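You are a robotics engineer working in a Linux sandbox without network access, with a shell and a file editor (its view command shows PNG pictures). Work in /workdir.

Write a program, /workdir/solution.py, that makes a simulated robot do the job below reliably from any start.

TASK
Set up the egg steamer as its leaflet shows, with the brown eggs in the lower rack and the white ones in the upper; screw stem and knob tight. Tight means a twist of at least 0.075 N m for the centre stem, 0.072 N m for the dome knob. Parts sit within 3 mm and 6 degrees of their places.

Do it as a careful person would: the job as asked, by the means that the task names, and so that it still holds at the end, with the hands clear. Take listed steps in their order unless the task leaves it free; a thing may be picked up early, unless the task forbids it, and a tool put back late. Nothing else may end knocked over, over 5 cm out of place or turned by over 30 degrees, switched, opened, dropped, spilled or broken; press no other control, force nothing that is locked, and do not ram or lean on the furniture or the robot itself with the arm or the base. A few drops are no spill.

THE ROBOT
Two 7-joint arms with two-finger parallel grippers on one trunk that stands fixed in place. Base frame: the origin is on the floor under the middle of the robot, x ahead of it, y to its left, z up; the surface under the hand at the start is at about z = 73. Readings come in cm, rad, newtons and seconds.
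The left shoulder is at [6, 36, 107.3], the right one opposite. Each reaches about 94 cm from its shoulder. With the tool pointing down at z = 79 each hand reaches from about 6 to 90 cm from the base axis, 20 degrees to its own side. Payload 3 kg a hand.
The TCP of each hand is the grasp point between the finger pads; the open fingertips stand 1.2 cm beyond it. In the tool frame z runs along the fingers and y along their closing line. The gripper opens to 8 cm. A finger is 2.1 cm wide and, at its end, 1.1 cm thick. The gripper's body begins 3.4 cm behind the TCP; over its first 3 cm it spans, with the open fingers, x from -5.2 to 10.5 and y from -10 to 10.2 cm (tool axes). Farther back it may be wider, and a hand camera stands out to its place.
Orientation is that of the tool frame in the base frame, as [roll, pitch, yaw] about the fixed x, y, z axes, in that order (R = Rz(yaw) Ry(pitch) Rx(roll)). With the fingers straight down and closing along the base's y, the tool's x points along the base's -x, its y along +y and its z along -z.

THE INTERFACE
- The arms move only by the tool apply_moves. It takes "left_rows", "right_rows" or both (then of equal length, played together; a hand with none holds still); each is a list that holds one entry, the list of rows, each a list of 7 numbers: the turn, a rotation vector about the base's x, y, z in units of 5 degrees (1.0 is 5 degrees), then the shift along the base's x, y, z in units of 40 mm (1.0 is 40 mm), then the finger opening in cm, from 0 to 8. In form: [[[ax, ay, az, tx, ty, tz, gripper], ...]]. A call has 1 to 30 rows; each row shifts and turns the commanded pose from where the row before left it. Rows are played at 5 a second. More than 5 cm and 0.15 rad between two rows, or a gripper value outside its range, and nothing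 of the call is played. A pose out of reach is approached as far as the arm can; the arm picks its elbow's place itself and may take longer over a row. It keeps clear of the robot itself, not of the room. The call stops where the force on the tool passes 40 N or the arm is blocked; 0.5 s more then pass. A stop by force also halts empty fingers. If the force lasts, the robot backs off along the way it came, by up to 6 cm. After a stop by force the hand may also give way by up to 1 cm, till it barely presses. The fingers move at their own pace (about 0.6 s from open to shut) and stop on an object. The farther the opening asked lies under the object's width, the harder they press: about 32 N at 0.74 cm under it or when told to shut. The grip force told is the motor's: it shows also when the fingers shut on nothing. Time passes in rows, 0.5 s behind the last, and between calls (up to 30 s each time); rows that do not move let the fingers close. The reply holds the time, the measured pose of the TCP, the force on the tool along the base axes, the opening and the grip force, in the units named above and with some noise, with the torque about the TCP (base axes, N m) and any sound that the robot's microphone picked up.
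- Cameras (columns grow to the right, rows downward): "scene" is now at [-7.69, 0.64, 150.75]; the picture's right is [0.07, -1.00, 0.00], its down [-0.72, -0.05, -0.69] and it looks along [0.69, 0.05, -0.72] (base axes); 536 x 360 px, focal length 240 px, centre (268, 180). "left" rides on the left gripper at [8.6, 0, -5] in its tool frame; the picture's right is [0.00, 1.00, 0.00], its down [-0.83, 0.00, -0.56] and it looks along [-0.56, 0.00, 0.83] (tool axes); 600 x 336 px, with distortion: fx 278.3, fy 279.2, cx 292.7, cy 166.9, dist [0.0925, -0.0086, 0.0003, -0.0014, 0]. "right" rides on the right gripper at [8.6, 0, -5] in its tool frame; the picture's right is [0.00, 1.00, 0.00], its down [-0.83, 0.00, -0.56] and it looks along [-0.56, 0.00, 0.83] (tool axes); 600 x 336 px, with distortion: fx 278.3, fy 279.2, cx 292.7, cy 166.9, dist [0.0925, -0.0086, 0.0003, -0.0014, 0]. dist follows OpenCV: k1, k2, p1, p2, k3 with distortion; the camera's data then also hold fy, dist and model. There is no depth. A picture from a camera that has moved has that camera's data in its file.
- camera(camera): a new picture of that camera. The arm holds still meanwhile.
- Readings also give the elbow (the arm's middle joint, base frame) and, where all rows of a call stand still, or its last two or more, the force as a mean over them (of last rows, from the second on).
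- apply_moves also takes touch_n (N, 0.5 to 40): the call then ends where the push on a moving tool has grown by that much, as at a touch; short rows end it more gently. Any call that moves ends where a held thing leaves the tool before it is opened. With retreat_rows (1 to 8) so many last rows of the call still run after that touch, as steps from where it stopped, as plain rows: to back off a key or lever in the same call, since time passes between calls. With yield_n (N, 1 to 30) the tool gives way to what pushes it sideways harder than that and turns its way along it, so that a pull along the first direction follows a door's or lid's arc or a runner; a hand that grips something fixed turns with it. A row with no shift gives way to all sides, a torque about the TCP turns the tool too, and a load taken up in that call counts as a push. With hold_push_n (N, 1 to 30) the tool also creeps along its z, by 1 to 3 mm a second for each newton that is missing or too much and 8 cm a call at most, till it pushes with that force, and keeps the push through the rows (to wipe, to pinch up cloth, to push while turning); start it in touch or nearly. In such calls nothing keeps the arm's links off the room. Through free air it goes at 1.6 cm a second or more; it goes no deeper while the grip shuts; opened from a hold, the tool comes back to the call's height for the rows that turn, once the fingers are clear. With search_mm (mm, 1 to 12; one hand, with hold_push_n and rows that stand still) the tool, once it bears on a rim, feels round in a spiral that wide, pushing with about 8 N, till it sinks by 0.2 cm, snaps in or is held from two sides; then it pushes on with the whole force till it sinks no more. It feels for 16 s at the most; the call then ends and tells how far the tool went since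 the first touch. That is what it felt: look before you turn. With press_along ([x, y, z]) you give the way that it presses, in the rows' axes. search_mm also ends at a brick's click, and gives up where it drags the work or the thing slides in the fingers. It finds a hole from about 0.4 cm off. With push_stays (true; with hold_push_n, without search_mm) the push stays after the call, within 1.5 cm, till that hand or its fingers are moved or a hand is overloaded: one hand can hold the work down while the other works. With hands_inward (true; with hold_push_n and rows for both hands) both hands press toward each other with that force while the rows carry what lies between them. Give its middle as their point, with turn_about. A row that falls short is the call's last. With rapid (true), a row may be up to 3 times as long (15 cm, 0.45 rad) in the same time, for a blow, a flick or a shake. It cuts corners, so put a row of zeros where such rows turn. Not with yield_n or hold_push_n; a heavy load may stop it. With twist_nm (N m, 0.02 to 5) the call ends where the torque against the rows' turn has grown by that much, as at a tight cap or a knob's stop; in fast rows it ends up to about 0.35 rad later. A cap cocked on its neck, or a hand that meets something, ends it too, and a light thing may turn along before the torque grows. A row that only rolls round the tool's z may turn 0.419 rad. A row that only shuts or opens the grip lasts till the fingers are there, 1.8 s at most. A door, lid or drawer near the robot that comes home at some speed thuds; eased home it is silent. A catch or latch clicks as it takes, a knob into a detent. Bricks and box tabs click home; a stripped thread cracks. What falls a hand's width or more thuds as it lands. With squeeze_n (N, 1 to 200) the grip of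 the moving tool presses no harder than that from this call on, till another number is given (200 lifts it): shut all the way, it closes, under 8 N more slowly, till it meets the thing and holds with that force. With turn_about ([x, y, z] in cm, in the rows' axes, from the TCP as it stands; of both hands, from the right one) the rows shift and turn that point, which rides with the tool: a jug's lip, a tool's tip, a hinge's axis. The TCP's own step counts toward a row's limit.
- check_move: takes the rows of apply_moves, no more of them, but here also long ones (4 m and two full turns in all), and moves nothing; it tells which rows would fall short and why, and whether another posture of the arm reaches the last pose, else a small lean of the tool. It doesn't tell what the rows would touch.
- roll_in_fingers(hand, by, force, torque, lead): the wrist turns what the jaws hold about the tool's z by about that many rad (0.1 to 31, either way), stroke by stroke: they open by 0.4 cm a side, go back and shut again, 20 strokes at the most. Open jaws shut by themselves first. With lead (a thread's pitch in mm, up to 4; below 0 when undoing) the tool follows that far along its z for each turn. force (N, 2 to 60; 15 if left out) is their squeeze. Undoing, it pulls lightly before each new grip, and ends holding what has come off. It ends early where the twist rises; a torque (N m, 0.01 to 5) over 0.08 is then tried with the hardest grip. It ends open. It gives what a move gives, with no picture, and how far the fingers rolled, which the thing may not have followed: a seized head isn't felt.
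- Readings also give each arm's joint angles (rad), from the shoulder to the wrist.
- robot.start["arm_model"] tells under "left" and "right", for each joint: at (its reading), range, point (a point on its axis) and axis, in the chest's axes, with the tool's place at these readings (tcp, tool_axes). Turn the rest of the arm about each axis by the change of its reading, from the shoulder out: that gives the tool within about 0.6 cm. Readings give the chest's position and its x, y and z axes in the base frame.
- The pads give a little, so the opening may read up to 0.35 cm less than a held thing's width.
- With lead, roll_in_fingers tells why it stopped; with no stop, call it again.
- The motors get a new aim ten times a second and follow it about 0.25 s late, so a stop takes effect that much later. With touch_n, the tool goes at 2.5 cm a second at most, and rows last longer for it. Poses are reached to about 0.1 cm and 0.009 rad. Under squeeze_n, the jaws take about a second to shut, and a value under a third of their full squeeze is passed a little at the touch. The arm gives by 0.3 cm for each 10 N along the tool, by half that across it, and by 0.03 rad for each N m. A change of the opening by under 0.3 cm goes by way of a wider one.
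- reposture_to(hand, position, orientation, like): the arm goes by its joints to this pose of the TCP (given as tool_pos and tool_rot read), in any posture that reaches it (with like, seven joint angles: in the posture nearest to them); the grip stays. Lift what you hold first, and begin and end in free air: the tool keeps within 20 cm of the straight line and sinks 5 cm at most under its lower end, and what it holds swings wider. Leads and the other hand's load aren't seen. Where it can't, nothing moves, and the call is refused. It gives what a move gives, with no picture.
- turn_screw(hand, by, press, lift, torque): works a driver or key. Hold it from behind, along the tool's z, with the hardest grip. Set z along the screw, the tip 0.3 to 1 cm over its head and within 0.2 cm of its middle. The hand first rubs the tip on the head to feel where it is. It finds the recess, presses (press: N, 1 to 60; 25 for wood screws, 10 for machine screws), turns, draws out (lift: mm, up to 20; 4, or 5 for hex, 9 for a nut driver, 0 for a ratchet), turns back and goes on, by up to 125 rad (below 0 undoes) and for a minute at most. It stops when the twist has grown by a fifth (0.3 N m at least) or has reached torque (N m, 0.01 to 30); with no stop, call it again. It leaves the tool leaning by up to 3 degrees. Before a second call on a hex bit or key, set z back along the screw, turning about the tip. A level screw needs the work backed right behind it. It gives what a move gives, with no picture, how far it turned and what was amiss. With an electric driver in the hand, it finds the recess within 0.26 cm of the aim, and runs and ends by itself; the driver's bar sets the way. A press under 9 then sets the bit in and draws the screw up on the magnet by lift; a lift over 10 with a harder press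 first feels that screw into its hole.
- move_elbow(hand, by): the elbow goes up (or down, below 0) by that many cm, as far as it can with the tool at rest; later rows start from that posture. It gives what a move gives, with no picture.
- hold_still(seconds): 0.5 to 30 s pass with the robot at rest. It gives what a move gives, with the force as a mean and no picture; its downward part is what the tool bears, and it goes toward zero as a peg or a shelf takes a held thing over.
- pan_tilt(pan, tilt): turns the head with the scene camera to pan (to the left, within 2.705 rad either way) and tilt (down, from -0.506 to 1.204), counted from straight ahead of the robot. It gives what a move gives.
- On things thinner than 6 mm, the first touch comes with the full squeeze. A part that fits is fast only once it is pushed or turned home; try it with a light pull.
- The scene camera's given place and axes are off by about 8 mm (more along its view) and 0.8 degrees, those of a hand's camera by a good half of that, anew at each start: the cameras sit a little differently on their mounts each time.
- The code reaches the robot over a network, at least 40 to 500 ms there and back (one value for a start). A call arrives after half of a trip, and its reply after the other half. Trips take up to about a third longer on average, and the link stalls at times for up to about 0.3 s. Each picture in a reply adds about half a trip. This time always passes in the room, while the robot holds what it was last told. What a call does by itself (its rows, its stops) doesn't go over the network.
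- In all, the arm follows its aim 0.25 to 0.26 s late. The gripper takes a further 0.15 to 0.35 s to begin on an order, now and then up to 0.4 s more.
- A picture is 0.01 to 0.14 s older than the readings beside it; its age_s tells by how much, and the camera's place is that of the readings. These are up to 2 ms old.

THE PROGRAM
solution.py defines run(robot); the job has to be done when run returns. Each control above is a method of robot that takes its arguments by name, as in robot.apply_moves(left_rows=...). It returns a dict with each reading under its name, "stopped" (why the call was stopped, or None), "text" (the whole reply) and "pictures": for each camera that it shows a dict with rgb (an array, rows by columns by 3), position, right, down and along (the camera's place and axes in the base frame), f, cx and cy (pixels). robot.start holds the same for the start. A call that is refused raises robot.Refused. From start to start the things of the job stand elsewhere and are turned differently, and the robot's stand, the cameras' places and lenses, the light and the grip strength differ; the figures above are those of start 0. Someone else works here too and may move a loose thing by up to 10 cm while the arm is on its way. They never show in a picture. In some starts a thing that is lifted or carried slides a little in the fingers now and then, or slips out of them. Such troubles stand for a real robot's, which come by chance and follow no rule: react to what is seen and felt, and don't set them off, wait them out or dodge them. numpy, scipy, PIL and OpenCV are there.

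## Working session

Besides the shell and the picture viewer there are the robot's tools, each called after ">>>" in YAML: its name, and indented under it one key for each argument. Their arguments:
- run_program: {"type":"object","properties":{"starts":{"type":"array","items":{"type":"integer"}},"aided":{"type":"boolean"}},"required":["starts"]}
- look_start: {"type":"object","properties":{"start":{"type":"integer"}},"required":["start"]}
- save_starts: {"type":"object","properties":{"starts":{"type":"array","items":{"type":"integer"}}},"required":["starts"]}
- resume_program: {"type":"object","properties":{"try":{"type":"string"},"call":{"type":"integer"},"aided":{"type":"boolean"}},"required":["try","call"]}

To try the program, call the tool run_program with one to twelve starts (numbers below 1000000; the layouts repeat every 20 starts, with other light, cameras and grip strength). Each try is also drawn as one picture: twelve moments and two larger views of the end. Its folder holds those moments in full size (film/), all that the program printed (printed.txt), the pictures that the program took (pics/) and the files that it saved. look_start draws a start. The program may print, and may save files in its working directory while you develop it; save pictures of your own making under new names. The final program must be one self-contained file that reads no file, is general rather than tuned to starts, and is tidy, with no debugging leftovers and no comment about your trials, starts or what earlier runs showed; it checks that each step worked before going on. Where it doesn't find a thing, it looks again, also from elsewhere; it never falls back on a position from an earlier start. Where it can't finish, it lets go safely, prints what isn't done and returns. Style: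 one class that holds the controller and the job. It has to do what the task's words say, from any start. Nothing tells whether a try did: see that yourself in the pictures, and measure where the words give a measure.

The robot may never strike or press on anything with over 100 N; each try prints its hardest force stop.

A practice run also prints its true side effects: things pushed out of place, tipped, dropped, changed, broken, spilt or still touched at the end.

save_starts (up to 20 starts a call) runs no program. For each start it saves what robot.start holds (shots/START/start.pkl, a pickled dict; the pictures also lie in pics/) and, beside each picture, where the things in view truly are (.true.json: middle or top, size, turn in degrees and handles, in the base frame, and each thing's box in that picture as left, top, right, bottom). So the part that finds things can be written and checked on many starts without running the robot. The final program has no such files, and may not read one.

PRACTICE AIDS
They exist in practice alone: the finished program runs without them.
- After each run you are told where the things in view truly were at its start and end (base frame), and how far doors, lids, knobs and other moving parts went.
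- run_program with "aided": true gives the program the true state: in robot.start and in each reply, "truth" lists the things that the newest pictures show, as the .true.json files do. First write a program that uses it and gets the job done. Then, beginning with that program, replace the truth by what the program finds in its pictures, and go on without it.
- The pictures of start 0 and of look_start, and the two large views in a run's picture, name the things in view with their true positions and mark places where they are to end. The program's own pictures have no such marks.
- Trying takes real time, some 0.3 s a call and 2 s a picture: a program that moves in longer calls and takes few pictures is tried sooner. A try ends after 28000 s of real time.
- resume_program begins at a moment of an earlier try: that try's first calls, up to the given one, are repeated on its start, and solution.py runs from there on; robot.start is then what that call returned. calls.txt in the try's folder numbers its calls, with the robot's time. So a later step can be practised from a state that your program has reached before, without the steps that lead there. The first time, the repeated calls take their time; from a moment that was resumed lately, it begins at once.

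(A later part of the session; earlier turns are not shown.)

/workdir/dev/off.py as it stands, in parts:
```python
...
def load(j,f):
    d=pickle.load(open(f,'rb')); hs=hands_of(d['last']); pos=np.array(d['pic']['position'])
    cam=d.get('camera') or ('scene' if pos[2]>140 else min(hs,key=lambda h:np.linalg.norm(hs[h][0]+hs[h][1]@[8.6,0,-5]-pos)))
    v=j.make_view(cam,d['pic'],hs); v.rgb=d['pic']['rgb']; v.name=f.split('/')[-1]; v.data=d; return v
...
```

```bash
cd /workdir && ls runs/058_start83/pics | tail -8 && cat > dev/endmo.py <<'E'
import glob, json, sys, numpy as np
from PIL import Image, ImageDraw
runs = sorted(glob.glob('runs/057_start*')) + sorted(glob.glob('runs/058_start*'))
tiles = []
for r in runs:
    best = None
    for f in sorted(glob.glob(r + '/pics/*.png'))[::-1]:
        if 'scene' in f: continue
        j = json.load(open(f[:-4] + '.json'))
        try:
            p = np.array(j['position']); a = np.array(j['along']); ri = np.array(j['right']); d = np.array(j['down'])
        except KeyError:
            continue
        v = np.array([69, 4.5, 86]) - p
        z = v @ a
        if z < 5: continue
        u = j['cx'] + j['f'] * (v @ ri) / z; w = j['cy'] + j['f'] * (v @ d) / z
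        if 60 < u < 540 and 40 < w < 300:
            best = f, u, w, z; break
    f, u, w, z = best
    h = 278 * 13 / z
    im = Image.open(f).convert('RGB').crop((int(u - h), int(w - h), int(u + h), int(w + h))).resize((330, 330), Image.LANCZOS)
    ImageDraw.Draw(im).text((4, 4), r.split('_')[-1] + ' ' + f.split('/')[-1], fill=(255, 0, 0))
    tiles.append(im)
M = Image.new('RGB', (330 * 4, 330 * 3))
for i, t in enumerate(tiles): M.paste(t, (330 * (i % 4), 330 * (i // 4)))
M.save('dev/ends.png')
E
python3 dev/endmo.py
```

```text
559_left.json
559_left.png
560_right.json
560_right.png
642_left.json
642_left.png
643_right.json
643_right.png
```

View /workdir/dev/ends.png

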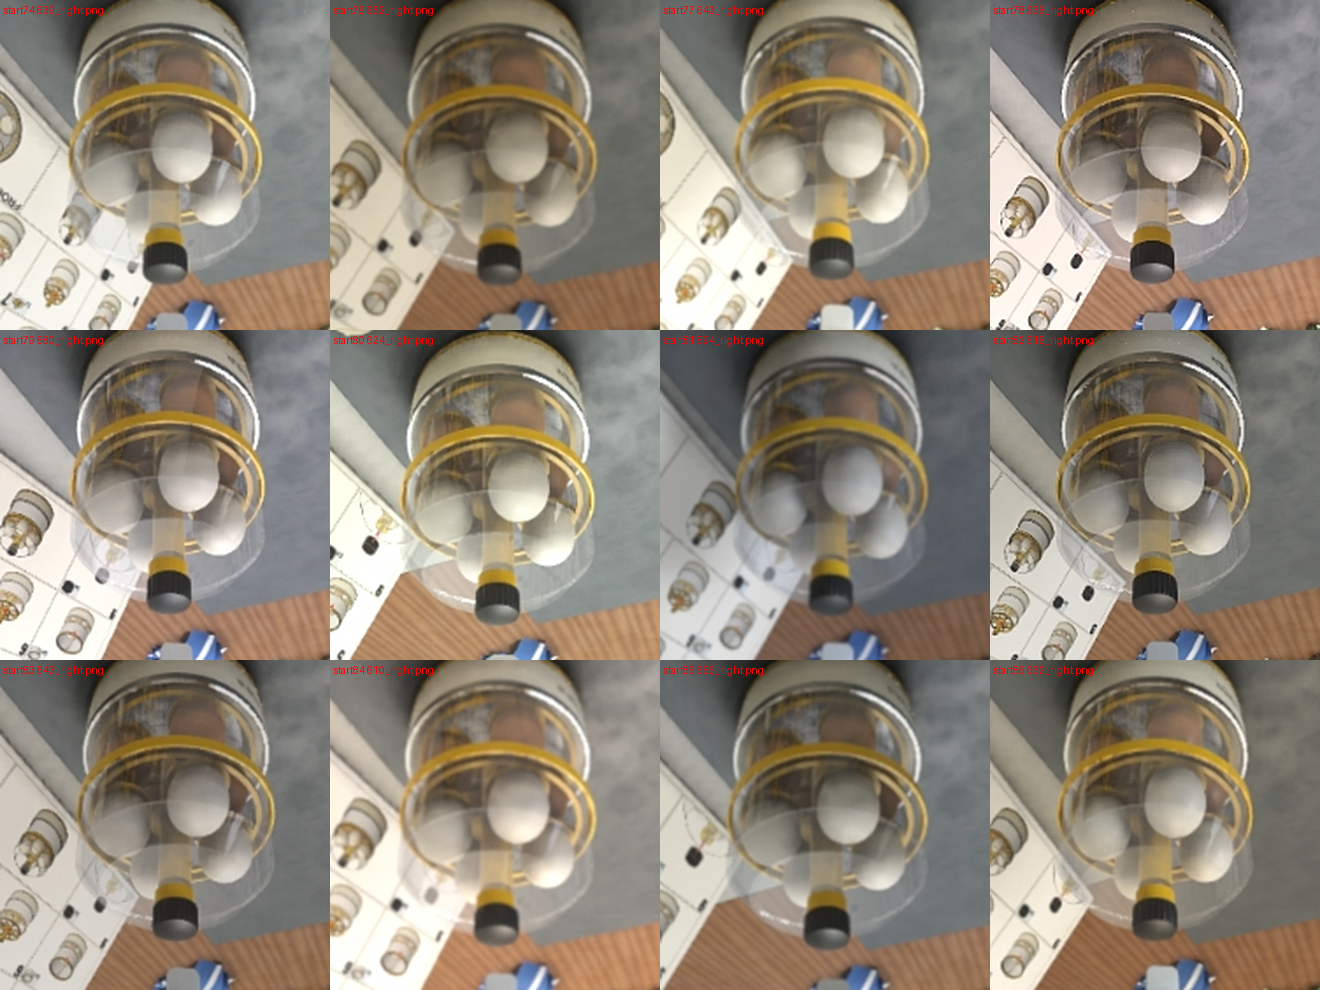

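```bash
cd /workdir && sed -n 1,520p solution.py
```

```text
"""Assemble the egg steamer: stem, rack, brown eggs, riser, rack, white eggs, dome, knob.

Every part is described by a few solids of revolution. The same solids serve to find and
measure the parts in pictures (by their outlines) and to keep the hands clear of them.
Lengths are in cm, angles in degrees unless a name or a comment says otherwise.
"""
from functools import lru_cache
from itertools import product
from types import SimpleNamespace as Record

import cv2
import numpy as np
from scipy.spatial.transform import Rotation

# An outline is an edge in one of these tones, with the part on the stronger side.
YELLOW, BROWN, LIGHT, DARK, WHITE, ANY = range(6)
REVERSED = np.array([0, 0.4, 0, 0, 0.3, 1])  # how much an edge of the opposite sense counts

TABLE_HEIGHT = 73.0
WORK_AREA = (64.0, 0.0), (25.0, 54.0)  # middle and half size of the part of the table that the hands can work on
EGG_RADIUS, EGG_HALF, EGG_TAPER = 2.1, 2.8, 0.085
NEST_RADIUS = 4.28
NESTS = [NEST_RADIUS * np.array([x, y]) / np.sqrt(2) for x, y in ((1, 1), (1, -1), (-1, 1), (-1, -1))]

# Tubes of each part above its foot: inner and outer radius, bottom, top, tone (None: no outline), centre.
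TUBES = {
    'base': [(0, 7.5, 0.3, 3.6, None), (6.15, 7.5, 3.6, 4.95, None), (7.25, 7.6, 5.0, 5.65, ANY),
             (0, 1.0, 3.6, 4.55, ANY), (0, 0.3, 4.55, 5.6, None)],
    'stem': [(0, 0.67, 0, 13.25, ANY), (0, 0.27, 13.25, 16.05, ANY)],
    'holder': [(0.8, 3.2, 0, 2.8, None)],
    'rack': [(6.17, 6.58, 0.16, 0.42, YELLOW), (0.7, 2.07, 0.2, 0.42, YELLOW), (0.7, 1.19, 0.25, 6.36, YELLOW)]
            + [(1.66, 2.25, 0.14, 0.42, YELLOW, nest) for nest in NESTS],
    'cup': [(1.7, 2.35, 0, 1.8, None)],
    'riser': [(7.25, 7.47, 6.1, 7.1, YELLOW)],
    'dome': [(0.35, 1.37, 7.1, 8.33, YELLOW)],
    'knob': [(0, 1.56, 0.05, 1.72, DARK)],
}
# Clear walls: in the way of the hands, but not of the view.
GLASS = {'riser': [(6.85, 7.15, 0, 6.5)], 'dome': [(0, 7.15, 0, 6.0), (0, 5.8, 6.0, 7.1)]}
# Circles drawn on a face: radius, height, the face's normal and the way to the weaker side (both r, z), tone.
LINES = {
    'base': [(7.5, 1.05, (1, 0), (0, -1), YELLOW), (7.5, 1.5, (1, 0), (0, 1), YELLOW),
             (5.6, 3.6, (0, 1), (1, 0), ANY), (6.17, 4.98, (0, 1), (-1, 0), LIGHT),
             (7.15, 5.0, (0, 1), (1, 0), LIGHT)],
    'rack': [(0.7, 6.36, (0, 1), (-1, 0), YELLOW)],
    'dome': [(0.35, 8.3, (0, 1), (-1, 0), YELLOW)],
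}
EGG_TONES = {'brown egg': BROWN, 'white egg': WHITE}
# Colour in the middle of a part: height, then least and most yellowness, redness and lightness.
COLOURS = {'brown egg': (3.0, (-0.05, 0.27, 0.15), (0.35, 0.8, 1.3)),
           'white egg': (3.0, (-0.12, -0.17, 0.42), (0.15, 0.22, 1.5)),
           'knob': (0.8, (-0.3, -0.35, 0.0), (0.15, 0.2, 0.9))}
# What belongs to the steamer: how many, footprint radius, height of the foot over the board where it waits.
STOCK = {'base': (1, 7.6, 0.0), 'riser': (1, 7.4, 0.0), 'rack': (2, 6.6, 0.0), 'dome': (1, 7.1, 0.0),
         'brown egg': (4, 2.1, 0.4), 'white egg': (4, 2.1, 0.4), 'stem': (1, 2.5, 0.3), 'knob': (1, 1.6, 0.0)}
STANDS = {'brown egg': 'cup', 'white egg': 'cup', 'stem': 'holder'}
TOPPLED = 7  # an egg that leans by more is stood up in a cup before it goes into a rack

# How each part is held: height of the grip over its foot, the tool's lean, how far the fingers stay back,
# their opening, the part's width, the squeeze (N) and how far it is first lifted.
GRIPS = {kind: Record(**dict(zip(('height', 'lean', 'back', 'opening', 'width', 'squeeze', 'lift'), values)))
         for kind, values in {'stem': (13.2, 0, 0.0, 3.5, 1.28, 25, 3.5),
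                              'rack': (5.65, 54, 0.6, 4.5, 2.28, 25, 1.5),
                              'brown egg': (2.95, 20, 0.6, 5.0, 4.2, 10, 2.5),
                              'white egg': (2.95, 20, 0.6, 5.0, 4.2, 10, 2.5),
                              'fallen egg': (2.95, 0, 0.7, 5.4, 4.4, 10, 2.5),
                              'riser': (5.6, 27, 0.0, 2.6, 0.6, 200, 3.0),
                              'dome': (8.5, 0, 0.0, 4.6, 2.75, 25, 1.5),
                              'knob': (1.55, 0, 0.0, 5.0, 3.1, 20, 1.5)}.items()}
MOST_SLANT = 62  # of the tool at a grip; beyond that the wrist comes down among the parts
MOST_SKEW = 35  # of the fingers' closing line against the waist of an egg
RISER_RADIUS = 7.15
RISER_SAG = 1.1  # about how far the ring's middle sinks when it is held by its rim

# Heights of the parts' feet over the base's foot in the finished steamer.
STEM_SEAT, LEDGE, UPPER_SEAT, KNOB_SEAT = 4.6, 5.0, 11.4, 19.7
STUD_TOP, STEM_SHOULDER, STEM_TOP = 5.6, 18.1, 20.7
DOME_ROOF = 7.1  # over the dome's foot
EGG_SINK = 1.1  # how far an egg's tip hangs under its rack
# For a part at its seat: how far it might lean, and how far it may.
TILTS = {'stem': (1, 3), 'rack': (2, 3), 'brown egg': (8, 4.5), 'white egg': (8, 4.5), 'riser': (3, 2),
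         'dome': (0.5, 3), 'knob': (0.5, 3)}
STEADY = (0.2, 0.2, 0.01, 0.01, 0.01, 0.01)  # how far the steamer may creep between two looks

# The threads: their length, the squeezes (N) for running down and for tightening, the push (N) that keeps the base
# from turning along, and the length of a tightening stroke.
THREADS = {'stem': Record(length=0.45, light=13, firm=30, push=6, sweep=28),
           'knob': Record(length=0.6, light=6, firm=18, push=2, sweep=45)}
PITCH = 0.1
LEAST_TWIST, MOST_TWIST = 0.095, 0.2  # N m; 0.075 is asked of the stem and 0.072 of the knob
MOST_TRIES = 12  # at one step

# The hand without its fingers, as boxes in the tool frame: lowest and highest corner.
HAND_BOXES = np.array([
    [[-3.1, -10.3, -10.0], [3.1, 10.3, -3.4]],
    [[-5.2, -2.0, -9.5], [-3.1, 2.0, -4.5]],
    [[-3.5, -10.3, -10.0], [3.5, 10.3, -4.4]],
    [[-4.8, -4.8, -26.0], [4.8, 4.8, -10.0]],
    [[3.1, -1.2, -10.5], [8.0, 1.2, -7.2]],
    [[7.6, -1.7, -8.0], [10.6, 1.7, -5.0]]])
# Slices of a finger: from z, to z, thickness.
FINGER = ((0.2, 1.2, 1.6), (-0.8, 0.2, 2.0), (-1.8, -0.8, 2.45), (-3.5, -1.8, 2.9))
FINGER_HALF_WIDTH = 1.05

UP = np.array([0.0, 0.0, 1.0])
SIDE = {'left': 1, 'right': -1}
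OTHER = {'left': 'right', 'right': 'left'}


def unit(v):
    return v / np.maximum(np.linalg.norm(v, axis=-1, keepdims=True), 1e-9)


def turn(vector):
    """Rotation matrix of a rotation vector (rad)."""
    return Rotation.from_rotvec(vector).as_matrix()


def turn_of(matrix):
    """Rotation vector (rad) of a rotation matrix."""
    return Rotation.from_matrix(matrix).as_rotvec()


def about_z(degrees):
    return turn(np.radians(degrees) * UP)


def heading(degrees):
    return about_z(degrees)[:, 0]


def tool_axes(yaw, lean=0.0):
    """Fingers down, then swung forward by lean toward the heading yaw; the camera trails low."""
    return about_z(yaw) @ turn([0, -np.radians(lean), 0]) @ np.diag([-1.0, 1.0, -1.0])


def yaw_of(rot):
    """Heading of a tool or a part, within the span that a wrist can turn through."""
    return (np.degrees(np.arctan2(-rot[0, 1], rot[1, 1])) + 235) % 360 - 235


def tilt_of(rot):
    return np.degrees(np.arccos(np.clip(rot[2, 2], -1, 1)))


def wrap(degrees, period=360):
    return (degrees + period / 2) % period - period / 2


def righting(axis):
    """The least rotation that makes an axis point up."""
    return turn(unit(np.cross(axis, UP)) * np.arccos(np.clip(axis[2], -1, 1)))


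def backed_off(pose, distance):
    return pose[0] - distance * pose[1][:, 2], pose[1]


def level_distance(one, other):
    return np.hypot(*(one - other)[:2])


def apart_from(parts, *these):
    return [part for part in parts if not any(part is this for this in these)]


def poses_between(start, end, step, swing):
    """Poses (place, axes) up to end, at most step cm and swing rad apart."""
    slew = wrap(yaw_of(end[1]) - yaw_of(start[1]))
    if abs(slew) > 45:
        slew = yaw_of(end[1]) - yaw_of(start[1])
    tip = turn_of(about_z(-slew) @ end[1] @ start[1].T)
    angle = np.linalg.norm(tip + np.radians(slew) * UP)
    count = int(np.ceil(max(np.linalg.norm(end[0] - start[0]) / step, angle / swing, 1)))
    return [(start[0] + t * (end[0] - start[0]), about_z(t * slew) @ turn(t * tip) @ start[1])
            for t in np.arange(1, count + 1) / count]


def new_part(kind, pos, yaw=0.0):
    return Record(kind=kind, pos=np.array(pos, float), rot=about_z(yaw), seat=None, placed=False, grips=0, passes=0)


def displaced(part, shift=0.0, rot=np.eye(3), pivot=0.0):
    """A copy of a part, turned about pivot and then shifted."""
    return Record(**{**vars(part), 'pos': pivot + shift + rot @ (part.pos - pivot), 'rot': rot @ part.rot})


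def middle_of(egg):
    return egg.pos + EGG_HALF * egg.rot[:, 2]


def has_fallen(part):
    return part.kind in EGG_TONES and tilt_of(part.rot) > TOPPLED


def style_of(part):
    return GRIPS['fallen egg' if has_fallen(part) else part.kind]


def seat_of(part):
    support, offset = part.seat
    return support.pos + support.rot @ offset


def spread(part, shift, sink, sway=0.0):
    """How far a part may be off along x, y and z and turned about them; only a rack shows its heading."""
    return shift, shift, sink, sway, sway, 3.0 * (part.kind == 'rack')


def outline(part, eye, focal):
    """Points of a part's outline as seen from eye: places, tangents, outward directions and tones."""
    eye = (eye - part.pos) @ part.rot
    spacing = max(4.0 * np.linalg.norm(eye - 3 * UP) / focal, 0.1)
    pieces = []

    def add(points, tangents, outward, tone):
        pieces.append((points, np.broadcast_to(tangents, points.shape), np.broadcast_to(outward, points.shape),
                       np.full(len(points), tone)))

    def spokes(radius):
        angles = np.linspace(0, 2 * np.pi, int(np.clip(2 * np.pi * radius / spacing, 14, 140)), endpoint=False)
        return np.stack([np.cos(angles), np.sin(angles), 0 * angles], axis=1)

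    if part.kind in EGG_TONES:
        radii = np.array([EGG_RADIUS, EGG_RADIUS, EGG_HALF])
        seen_from = (eye - EGG_HALF * UP) / radii
        far = seen_from @ seen_from
        first = unit(np.cross(seen_from, [0.01, 0.02, 1.0]))
        plane = np.array([first, unit(np.cross(seen_from, first)), unit(seen_from)])
        ring = spokes(1.5 * EGG_HALF) @ plane
        sphere = seen_from / far + np.sqrt(max(1 - 1 / far, 0)) * ring
        shell = sphere * radii * (1 + EGG_TAPER * sphere[:, 2:] * [1, 1, 0])
        add(shell + EGG_HALF * UP, np.roll(shell, 1, axis=0) - np.roll(shell, -1, axis=0), sphere / radii,
            EGG_TONES[part.kind])
    for inner, outer, bottom, top, tone, *at in TUBES.get(part.kind, []):
        if tone is None:
            continue
        centre = np.append(at[0] if at else (0.0, 0.0), 0.0)
        rel = eye - centre
        for radius, side in ((outer, 1), (inner, -1))[:2 if inner > 1 else 1]:
            out = spokes(radius)
            wall_seen = side * (out @ rel - radius) > 0
            for z, face in ((top, 1), (bottom, -1)):
                edge = out[wall_seen != (face * (rel[2] - z) > 0)]
                add(centre + radius * edge + z * UP, np.cross(UP, edge), side * edge + face * UP, tone)
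        distance = np.hypot(*rel[:2])
        heights = np.arange(bottom + spacing / 2, top - spacing / 4, spacing)
        if distance > outer and len(heights):
            for way in (1, -1):
                out = heading(np.degrees(np.arctan2(rel[1], rel[0]) + way * np.arccos(outer / distance)))
                add(centre + outer * out + heights[:, None] * UP, UP, out, tone)
    for radius, z, normal, weaker, tone in LINES.get(part.kind, []):
        out = spokes(radius)
        points = radius * out + z * UP
        facing = np.sum(unit(eye - points) * (normal[0] * out + normal[1] * UP), axis=1) > 0.15
        out = out[facing]
        add(points[facing], np.cross(UP, out), weaker[0] * out + weaker[1] * UP, tone)
    points, tangents, outward, tones = (np.concatenate(column) for column in zip(*pieces))
    return points @ part.rot.T + part.pos, unit(tangents) @ part.rot.T, unit(outward) @ part.rot.T, tones


@lru_cache(None)
def tube_table(kind):
    """Inner and outer radius, bottom, top, x and y of a part's tubes."""
    return np.array([[*tube[:4], *(tube[5] if len(tube) > 5 else (0, 0))] for tube in TUBES[kind]]).T


@lru_cache(None)
def bounding_ball(kind):
    """Height of the middle and radius of a ball round a part."""
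    middle = surface(kind)[:, 2].max() / 2
    return middle, np.linalg.norm(surface(kind) - middle * UP, axis=1).max() + 0.1


def hidden_by_parts(points, eye, parts):
    """Which points have one of the parts between them and eye."""
    hidden = np.zeros(len(points), bool)
    for part in parts:
        middle, radius = bounding_ball(part.kind)
        to_middle = part.pos + middle * part.rot[:, 2] - eye
        ends = points - eye
        t = np.clip(ends @ to_middle / np.sum(ends ** 2, axis=1), 0, 1)
        near = np.flatnonzero(~hidden & (np.sum((t[:, None] * ends - to_middle) ** 2, axis=1) < radius ** 2))
        if not len(near):
            continue
        start, way = (points[near] - part.pos) @ part.rot, -ends[near] @ part.rot
        if part.kind in EGG_TONES:
            radii = np.array([EGG_RADIUS, EGG_RADIUS, EGG_HALF])
            start, way = (start - EGG_HALF * UP) / radii, way / radii
            closest = start + np.clip(-np.sum(start * way, axis=1) / np.sum(way ** 2, axis=1), 0, 1)[:, None] * way
            closest[:, :2] /= 1 + EGG_TAPER * closest[:, 2:].clip(-1, 1)
            hidden[near] = np.sum(closest ** 2, axis=1) < 1
            continue
        inner, outer, bottom, top, x, y = tube_table(part.kind)
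        x, y = start[:, :1] - x, start[:, 1:2] - y
        square, cross = np.sum(way[:, :2] ** 2, axis=1, keepdims=True) + 1e-9, x * way[:, :1] + y * way[:, 1:2]
        low, high = (((z - start[:, 2:]) / (way[:, 2:] + 1e-9)).clip(0, 1) for z in (bottom, top))
        nearest = np.clip(-cross / square, np.minimum(low, high), np.maximum(low, high))
        first, last, least = (x * x + y * y + t * (2 * cross + t * square) for t in (low, high, nearest))
        hidden[near] = np.any((low != high) & (least < outer ** 2) & (np.maximum(first, last) > inner ** 2), axis=1)
    return hidden


def hidden_by_boxes(points, eye, boxes):
    """Which points have one of the boxes between them and eye (all in one frame)."""
    enter, leave = 0.0, 1.0
    for k in range(3):
        low, high = ((side[:, k] - eye[k]) / (points[:, k:k + 1] - eye[k] + 1e-9) for side in boxes.transpose(1, 0, 2))
        enter, leave = np.maximum(enter, np.minimum(low, high)), np.minimum(leave, np.maximum(low, high))
    return (leave > enter).any(axis=1)


def finger_boxes(opening):
    boxes = [[[-FINGER_HALF_WIDTH, opening / 2, low], [FINGER_HALF_WIDTH, opening / 2 + thick, high]]
             for low, high, thick in FINGER]
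    return np.concatenate([boxes, np.sort(np.multiply(boxes, [1, -1, 1]), axis=1)])


@lru_cache(None)
def surface(kind):
    """Points all over a part, in its own frame."""
    if kind in EGG_TONES:
        circles = [(EGG_RADIUS * np.sin(a) * (1 + EGG_TAPER * np.cos(a)), EGG_HALF * (1 + np.cos(a)), 0, 0)
                   for a in np.linspace(0, np.pi, 13)]
    else:
        circles = [(outer, z, *(rest[1] if len(rest) > 1 else (0, 0)))
                   for _, outer, bottom, top, *rest in TUBES[kind] + GLASS.get(kind, [])
                   for z in np.linspace(bottom, top, 2 + int((top - bottom) / min(outer, 0.9)))]
    return np.array([[x + radius * np.cos(a), y + radius * np.sin(a), z] for radius, z, x, y in circles
                     for a in np.linspace(0, 2 * np.pi, 8 + int(8 * radius), endpoint=False)])


def gap_to_boxes(points, pose, boxes):
    """Least distance from points to boxes that are given in the frame of pose; below 0 inside."""
    local = (pose[1].T @ (points - pose[0]).T)[:, None]
    low, high = boxes.transpose(1, 2, 0)[..., None]
    beyond = np.maximum(low - local, local - high)
    return np.min(np.linalg.norm(beyond.clip(0), axis=0) + beyond.max(axis=0).clip(None, 0), initial=99.0)


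class SteamerJob:
    """The controller and the job."""

    def __init__(self, robot):
        self.robot = robot
        self.readings = dict(robot.start)
        self.openings = {hand: float(np.clip(robot.start[f'{hand}_width'], 0, 8)) for hand in SIDE}
        self.postures = {hand: list(robot.start[f'{hand}_joint angles']) for hand in SIDE}
        self.wrist_ranges = {hand: robot.start['arm_model'][hand]['range'][6] for hand in SIDE}
        self.sights = {hand: np.array([picture['position'] - self.pose(hand)[0], picture['along']]) @ self.pose(hand)[1]
                       for hand, picture in robot.start['pictures'].items() if hand in SIDE}
        self.mounts = {hand: np.zeros(6) for hand in SIDE}
        self.chance = np.random.default_rng(0)
        self.parts = []
        self.base = None
        self.grip = None
        self.doubted = None  # the part in work, which may be anywhere if something goes wrong
        self.spot = None  # where the work is going on
        self.floor = TABLE_HEIGHT + 1.0

    # ------------------------------------------------------------------ pictures

    def make_view(self, camera, picture, hands):
        """A picture with its tones and its camera; hands lists each hand's place, axes and opening."""
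        rgb = picture['rgb'].astype(np.float32)
        pixels = rgb[::4, ::4].reshape(-1, 3)
        pixels = pixels[(pixels.min(axis=1) > 20) & (pixels.max(axis=1) < 245)]
        grey = np.median(pixels / pixels.mean(axis=1, keepdims=True), axis=0)
        red, green, blue = cv2.split(cv2.GaussianBlur(rgb / (255 * grey).astype(np.float32), (0, 0), 0.6))
        light = (red + green + blue) / 3
        tones = [1.5 * green - blue - 0.5 * red, 1.5 * (red - 1.5 * green + 0.5 * blue), light, -light, light, light]
        axes = np.array([picture['right'], picture['down'], picture['along']], float).T
        return Record(camera=camera, hands=hands, maps={}, place=np.array(picture['position'], float),
                      axes=Rotation.from_matrix(axes).as_matrix(), size=np.array(light.shape[::-1]),
                      focal=np.array([picture['f'], picture.get('fy', picture['f'])], float),
                      centre=np.array([picture['cx'], picture['cy']], float),
                      lens=np.array(picture.get('dist', np.zeros(5)), float),
                      tones=tones, redness=red - 0.5 * (green + blue))

    def eye(self, view):
        """Place and axes of a view's camera, with the error of its mount taken out."""
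        mount = self.mounts[view.camera]
        return view.place + view.axes @ mount[:3], view.axes @ turn(mount[3:])

    def project(self, view, points):
        """Pixels of points; those outside the lens's field land far off the picture."""
        place, axes = self.eye(view)
        x, y, depth = axes.T @ np.reshape(points - place, (-1, 3)).T
        x, y = (np.clip(side / np.maximum(depth, 1e-3), -2, 2) for side in (x, y))
        k1, k2, p1, p2, k3 = view.lens
        square = x * x + y * y
        gain = 1 + square * (k1 + square * (k2 + square * k3))
        gain += 2 * (p1 * y + p2 * x)
        bent = np.array([x * gain + p2 * square, y * gain + p1 * square])
        return np.reshape(bent.T * view.focal + view.centre, (*np.shape(points)[:-1], 2))

    def in_picture(self, view, pixels, margin=3):
        column, row = pixels[..., 0], pixels[..., 1]
        return (column > margin) & (row > margin) & (column < view.size[0] - 1 - margin) \
            & (row < view.size[1] - 1 - margin)

    def hidden_by_hands(self, view, points):
        eye = self.eye(view)[0]
        hidden = np.zeros(len(points), bool)
        for hand, (place, axes, opening) in view.hands.items():
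            boxes = np.concatenate([finger_boxes(opening), HAND_BOXES[:2 if hand == view.camera else None]])
            hidden |= hidden_by_boxes((points - place) @ axes, (eye - place) @ axes, boxes)
        return hidden

    def visible_outline(self, view, part, others):
        """The outline points that a view can see: places, pixels, outward normals in the picture, tones."""
        eye = self.eye(view)[0]
        points, tangents, outward, tones = outline(part, eye, view.focal[0])
        normals = unit(np.cross(tangents, eye - points))
        normals *= np.sign(np.sum(normals * outward, axis=1, keepdims=True))
        pixels = self.project(view, points)
        seen = self.in_picture(view, pixels)
        beside = (points + 0.07 * normals + 0.2 * unit(eye - points))[seen]
        seen[seen] = ~(hidden_by_parts(beside, eye, others) | self.hidden_by_hands(view, beside))
        points, pixels = points[seen], pixels[seen]
        along = unit(self.project(view, points + 0.01 * tangents[seen]) - pixels)
        across = along[:, ::-1] * [1, -1]
        away = self.project(view, points + 0.01 * normals[seen]) - pixels
        return points, pixels, across * np.sign(np.sum(across * away, axis=1, keepdims=True)), tones[seen]

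    def find_edges(self, view, pixels, normals, tones, reach):
        """For each outline point the offset (px) of the best edge along its normal, and its strength."""
        steps = np.arange(-reach - 1, reach + 1.01, 0.5)
        profiles = np.zeros((len(pixels), len(steps)), np.float32)
        for tone in np.unique(tones):
            rows = tones == tone
            for slide in (-1.2, 0, 1.2):
                spots = (pixels[rows] + slide * normals[rows, ::-1] * [1, -1])[:, None] \
                    + steps[:, None] * normals[rows, None]
                profiles[rows] += cv2.remap(view.tones[tone], spots.astype(np.float32), None, cv2.INTER_CUBIC,
                                            borderMode=cv2.BORDER_REPLICATE) / 3
        fall = profiles[:, :-2] - profiles[:, 2:]
        fall = np.maximum(fall, -fall * REVERSED[tones, None])
        before, middle, after = fall[:, :-2], fall[:, 1:-1], fall[:, 2:]
        offsets = steps[2:-2]
        merit = np.sqrt(np.clip(middle, 0, 0.15)) * np.exp(-(offsets / reach) ** 2) \
            * ((middle >= before) & (middle > after) & (middle > 0.01))
        at = np.arange(len(pixels)), merit.argmax(axis=1)
        nudge = 0.25 * (before[at] - after[at]) / np.minimum(before[at] - 2 * middle[at] + after[at], -1e-6)
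        return offsets[at[1]] + nudge.clip(-0.5, 0.5), middle[at] * (merit[at] > 0)

    def fit(self, views, groups, others=(), reaches=(5, 3.5, 2.5, 2, 2), calibrate=False):
        """Move groups of parts till their outlines lie on the edges in the views.

        Each group is a list of parts that move as one, with the spread (three shifts in cm, three turns
        in degrees, base axes) that is likely for it. With calibrate the cameras' mounts are fitted too.
        Each part is left with how many of its outline points were in sight and what share met an edge;
        that share is returned for each group.
        """
        everything = [part for parts, _ in groups for part in parts]
        everything += apart_from(others, *everything)
        cameras = sorted({view.camera for view in views}) if calibrate else []
        likely = np.concatenate([likely for _, likely in groups] + [[0.5] * 3 + [0.6] * 3] * len(cameras))
        likely = likely * np.tile([1, 1, 1] + [np.radians(1)] * 3, len(likely) // 6)
        moved = np.concatenate([np.zeros(6 * len(groups))] + [self.mounts[camera] for camera in cameras])
        for reach in reaches:
            rows, gaps, weights, slacks, owners = [np.zeros((0, len(likely)))], [[]], [[]], [[]], []
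            pivots = [parts[0].pos + 3 * parts[0].rot[:, 2] for parts, _ in groups]
            for view in views:
                place, axes = self.eye(view)
                for index, (parts, _) in enumerate(groups):
                    for part in parts:
                        points, pixels, normals, tones = self.visible_outline(view, part, everything)
                        if not len(points):
                            continue
                        gap, strength = self.find_edges(view, pixels, normals, tones, reach)
                        pull = np.stack([np.sum((self.project(view, points + 0.01 * axis) - pixels) * normals, axis=1)
                                         for axis in np.eye(3)], axis=1) / 0.01
                        row = np.zeros((len(points), len(likely)))
                        row[:, 6 * index:6 * index + 6] = np.hstack([pull, np.cross(points - pivots[index], pull)])
                        if calibrate:
                            at = 6 * (len(groups) + cameras.index(view.camera))
                            row[:, at:at + 6] = -np.hstack([pull @ axes, np.cross(points - place, pull) @ axes])
                        rows.append(row)
                        gaps.append(gap)
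                        weights.append(np.minimum(strength / 0.05, 1))
                        slacks.append(np.maximum(0.07 * np.linalg.norm(pull, axis=1), 0.9))
                        owners += [id(part)] * len(points)
            rows, gaps, weights, slacks = map(np.concatenate, (rows, gaps, weights, slacks))
            step, stiffness = np.zeros(len(likely)), 1 / np.maximum(likely, 1e-4) ** 2
            for width in np.geomspace(reach, max(0.2 * reach, 0.45), 6):
                weighted = rows.T * (weights / (1 + ((gaps - rows @ step) / width) ** 2) ** 2)
                step = np.linalg.solve(weighted @ rows + np.diag(stiffness), weighted @ gaps - stiffness * moved)
            moved += step
            met = (weights > 0) & (np.abs(gaps - rows @ step) < slacks)
            for (parts, _), pivot, change in zip(groups, pivots, step.reshape(-1, 6)):
                for part in parts:
                    part.pos = pivot + change[:3] + turn(change[3:]) @ (part.pos - pivot)
                    part.rot = turn(change[3:]) @ part.rot
                    mine = np.array(owners) == id(part)
                    part.sighted, part.share = int(np.sum(mine)), np.sum(met & mine) / max(np.sum(mine), 1)
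            for camera, mount in zip(cameras, moved[6 * len(groups):].reshape(-1, 6)):
                self.mounts[camera] = mount.copy()
        return [sum(part.share * part.sighted for part in parts) / max(sum(part.sighted for part in parts), 1)
                for parts, _ in groups]

    def edge_maps(self, view, tone):
        """For each of 16 directions, how well an edge of that tone falls off toward it near each pixel."""
        cache = view.maps
        if tone not in cache:
            slope_x, slope_y = (-cv2.Sobel(view.tones[tone], cv2.CV_32F, *order, scale=1 / 8)
                                for order in ((1, 0), (0, 1)))
            size = np.hypot(slope_x, slope_y) + 1e-6
            strength = np.clip((size - 0.006) / (0.015 if tone >= LIGHT else 0.025), 0, 1)
            maps = []
            for angle in np.arange(16) * np.pi / 8:
                agree = (slope_x * float(np.cos(angle)) + slope_y * float(np.sin(angle))) / size
                agree = np.clip(((np.abs(agree) if tone == ANY else agree) - 0.8) / 0.16, 0, 1)
                maps.append(cv2.GaussianBlur(strength * agree, (0, 0), 0.8))
            cache[tone] = (255 * np.array(maps)).astype(np.uint8)
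        return cache[tone]

    def match_map(self, views, sample, centre, half, step):
        """How well a part like sample matches the views at each spot of a grid round centre."""
        tile = 24
```

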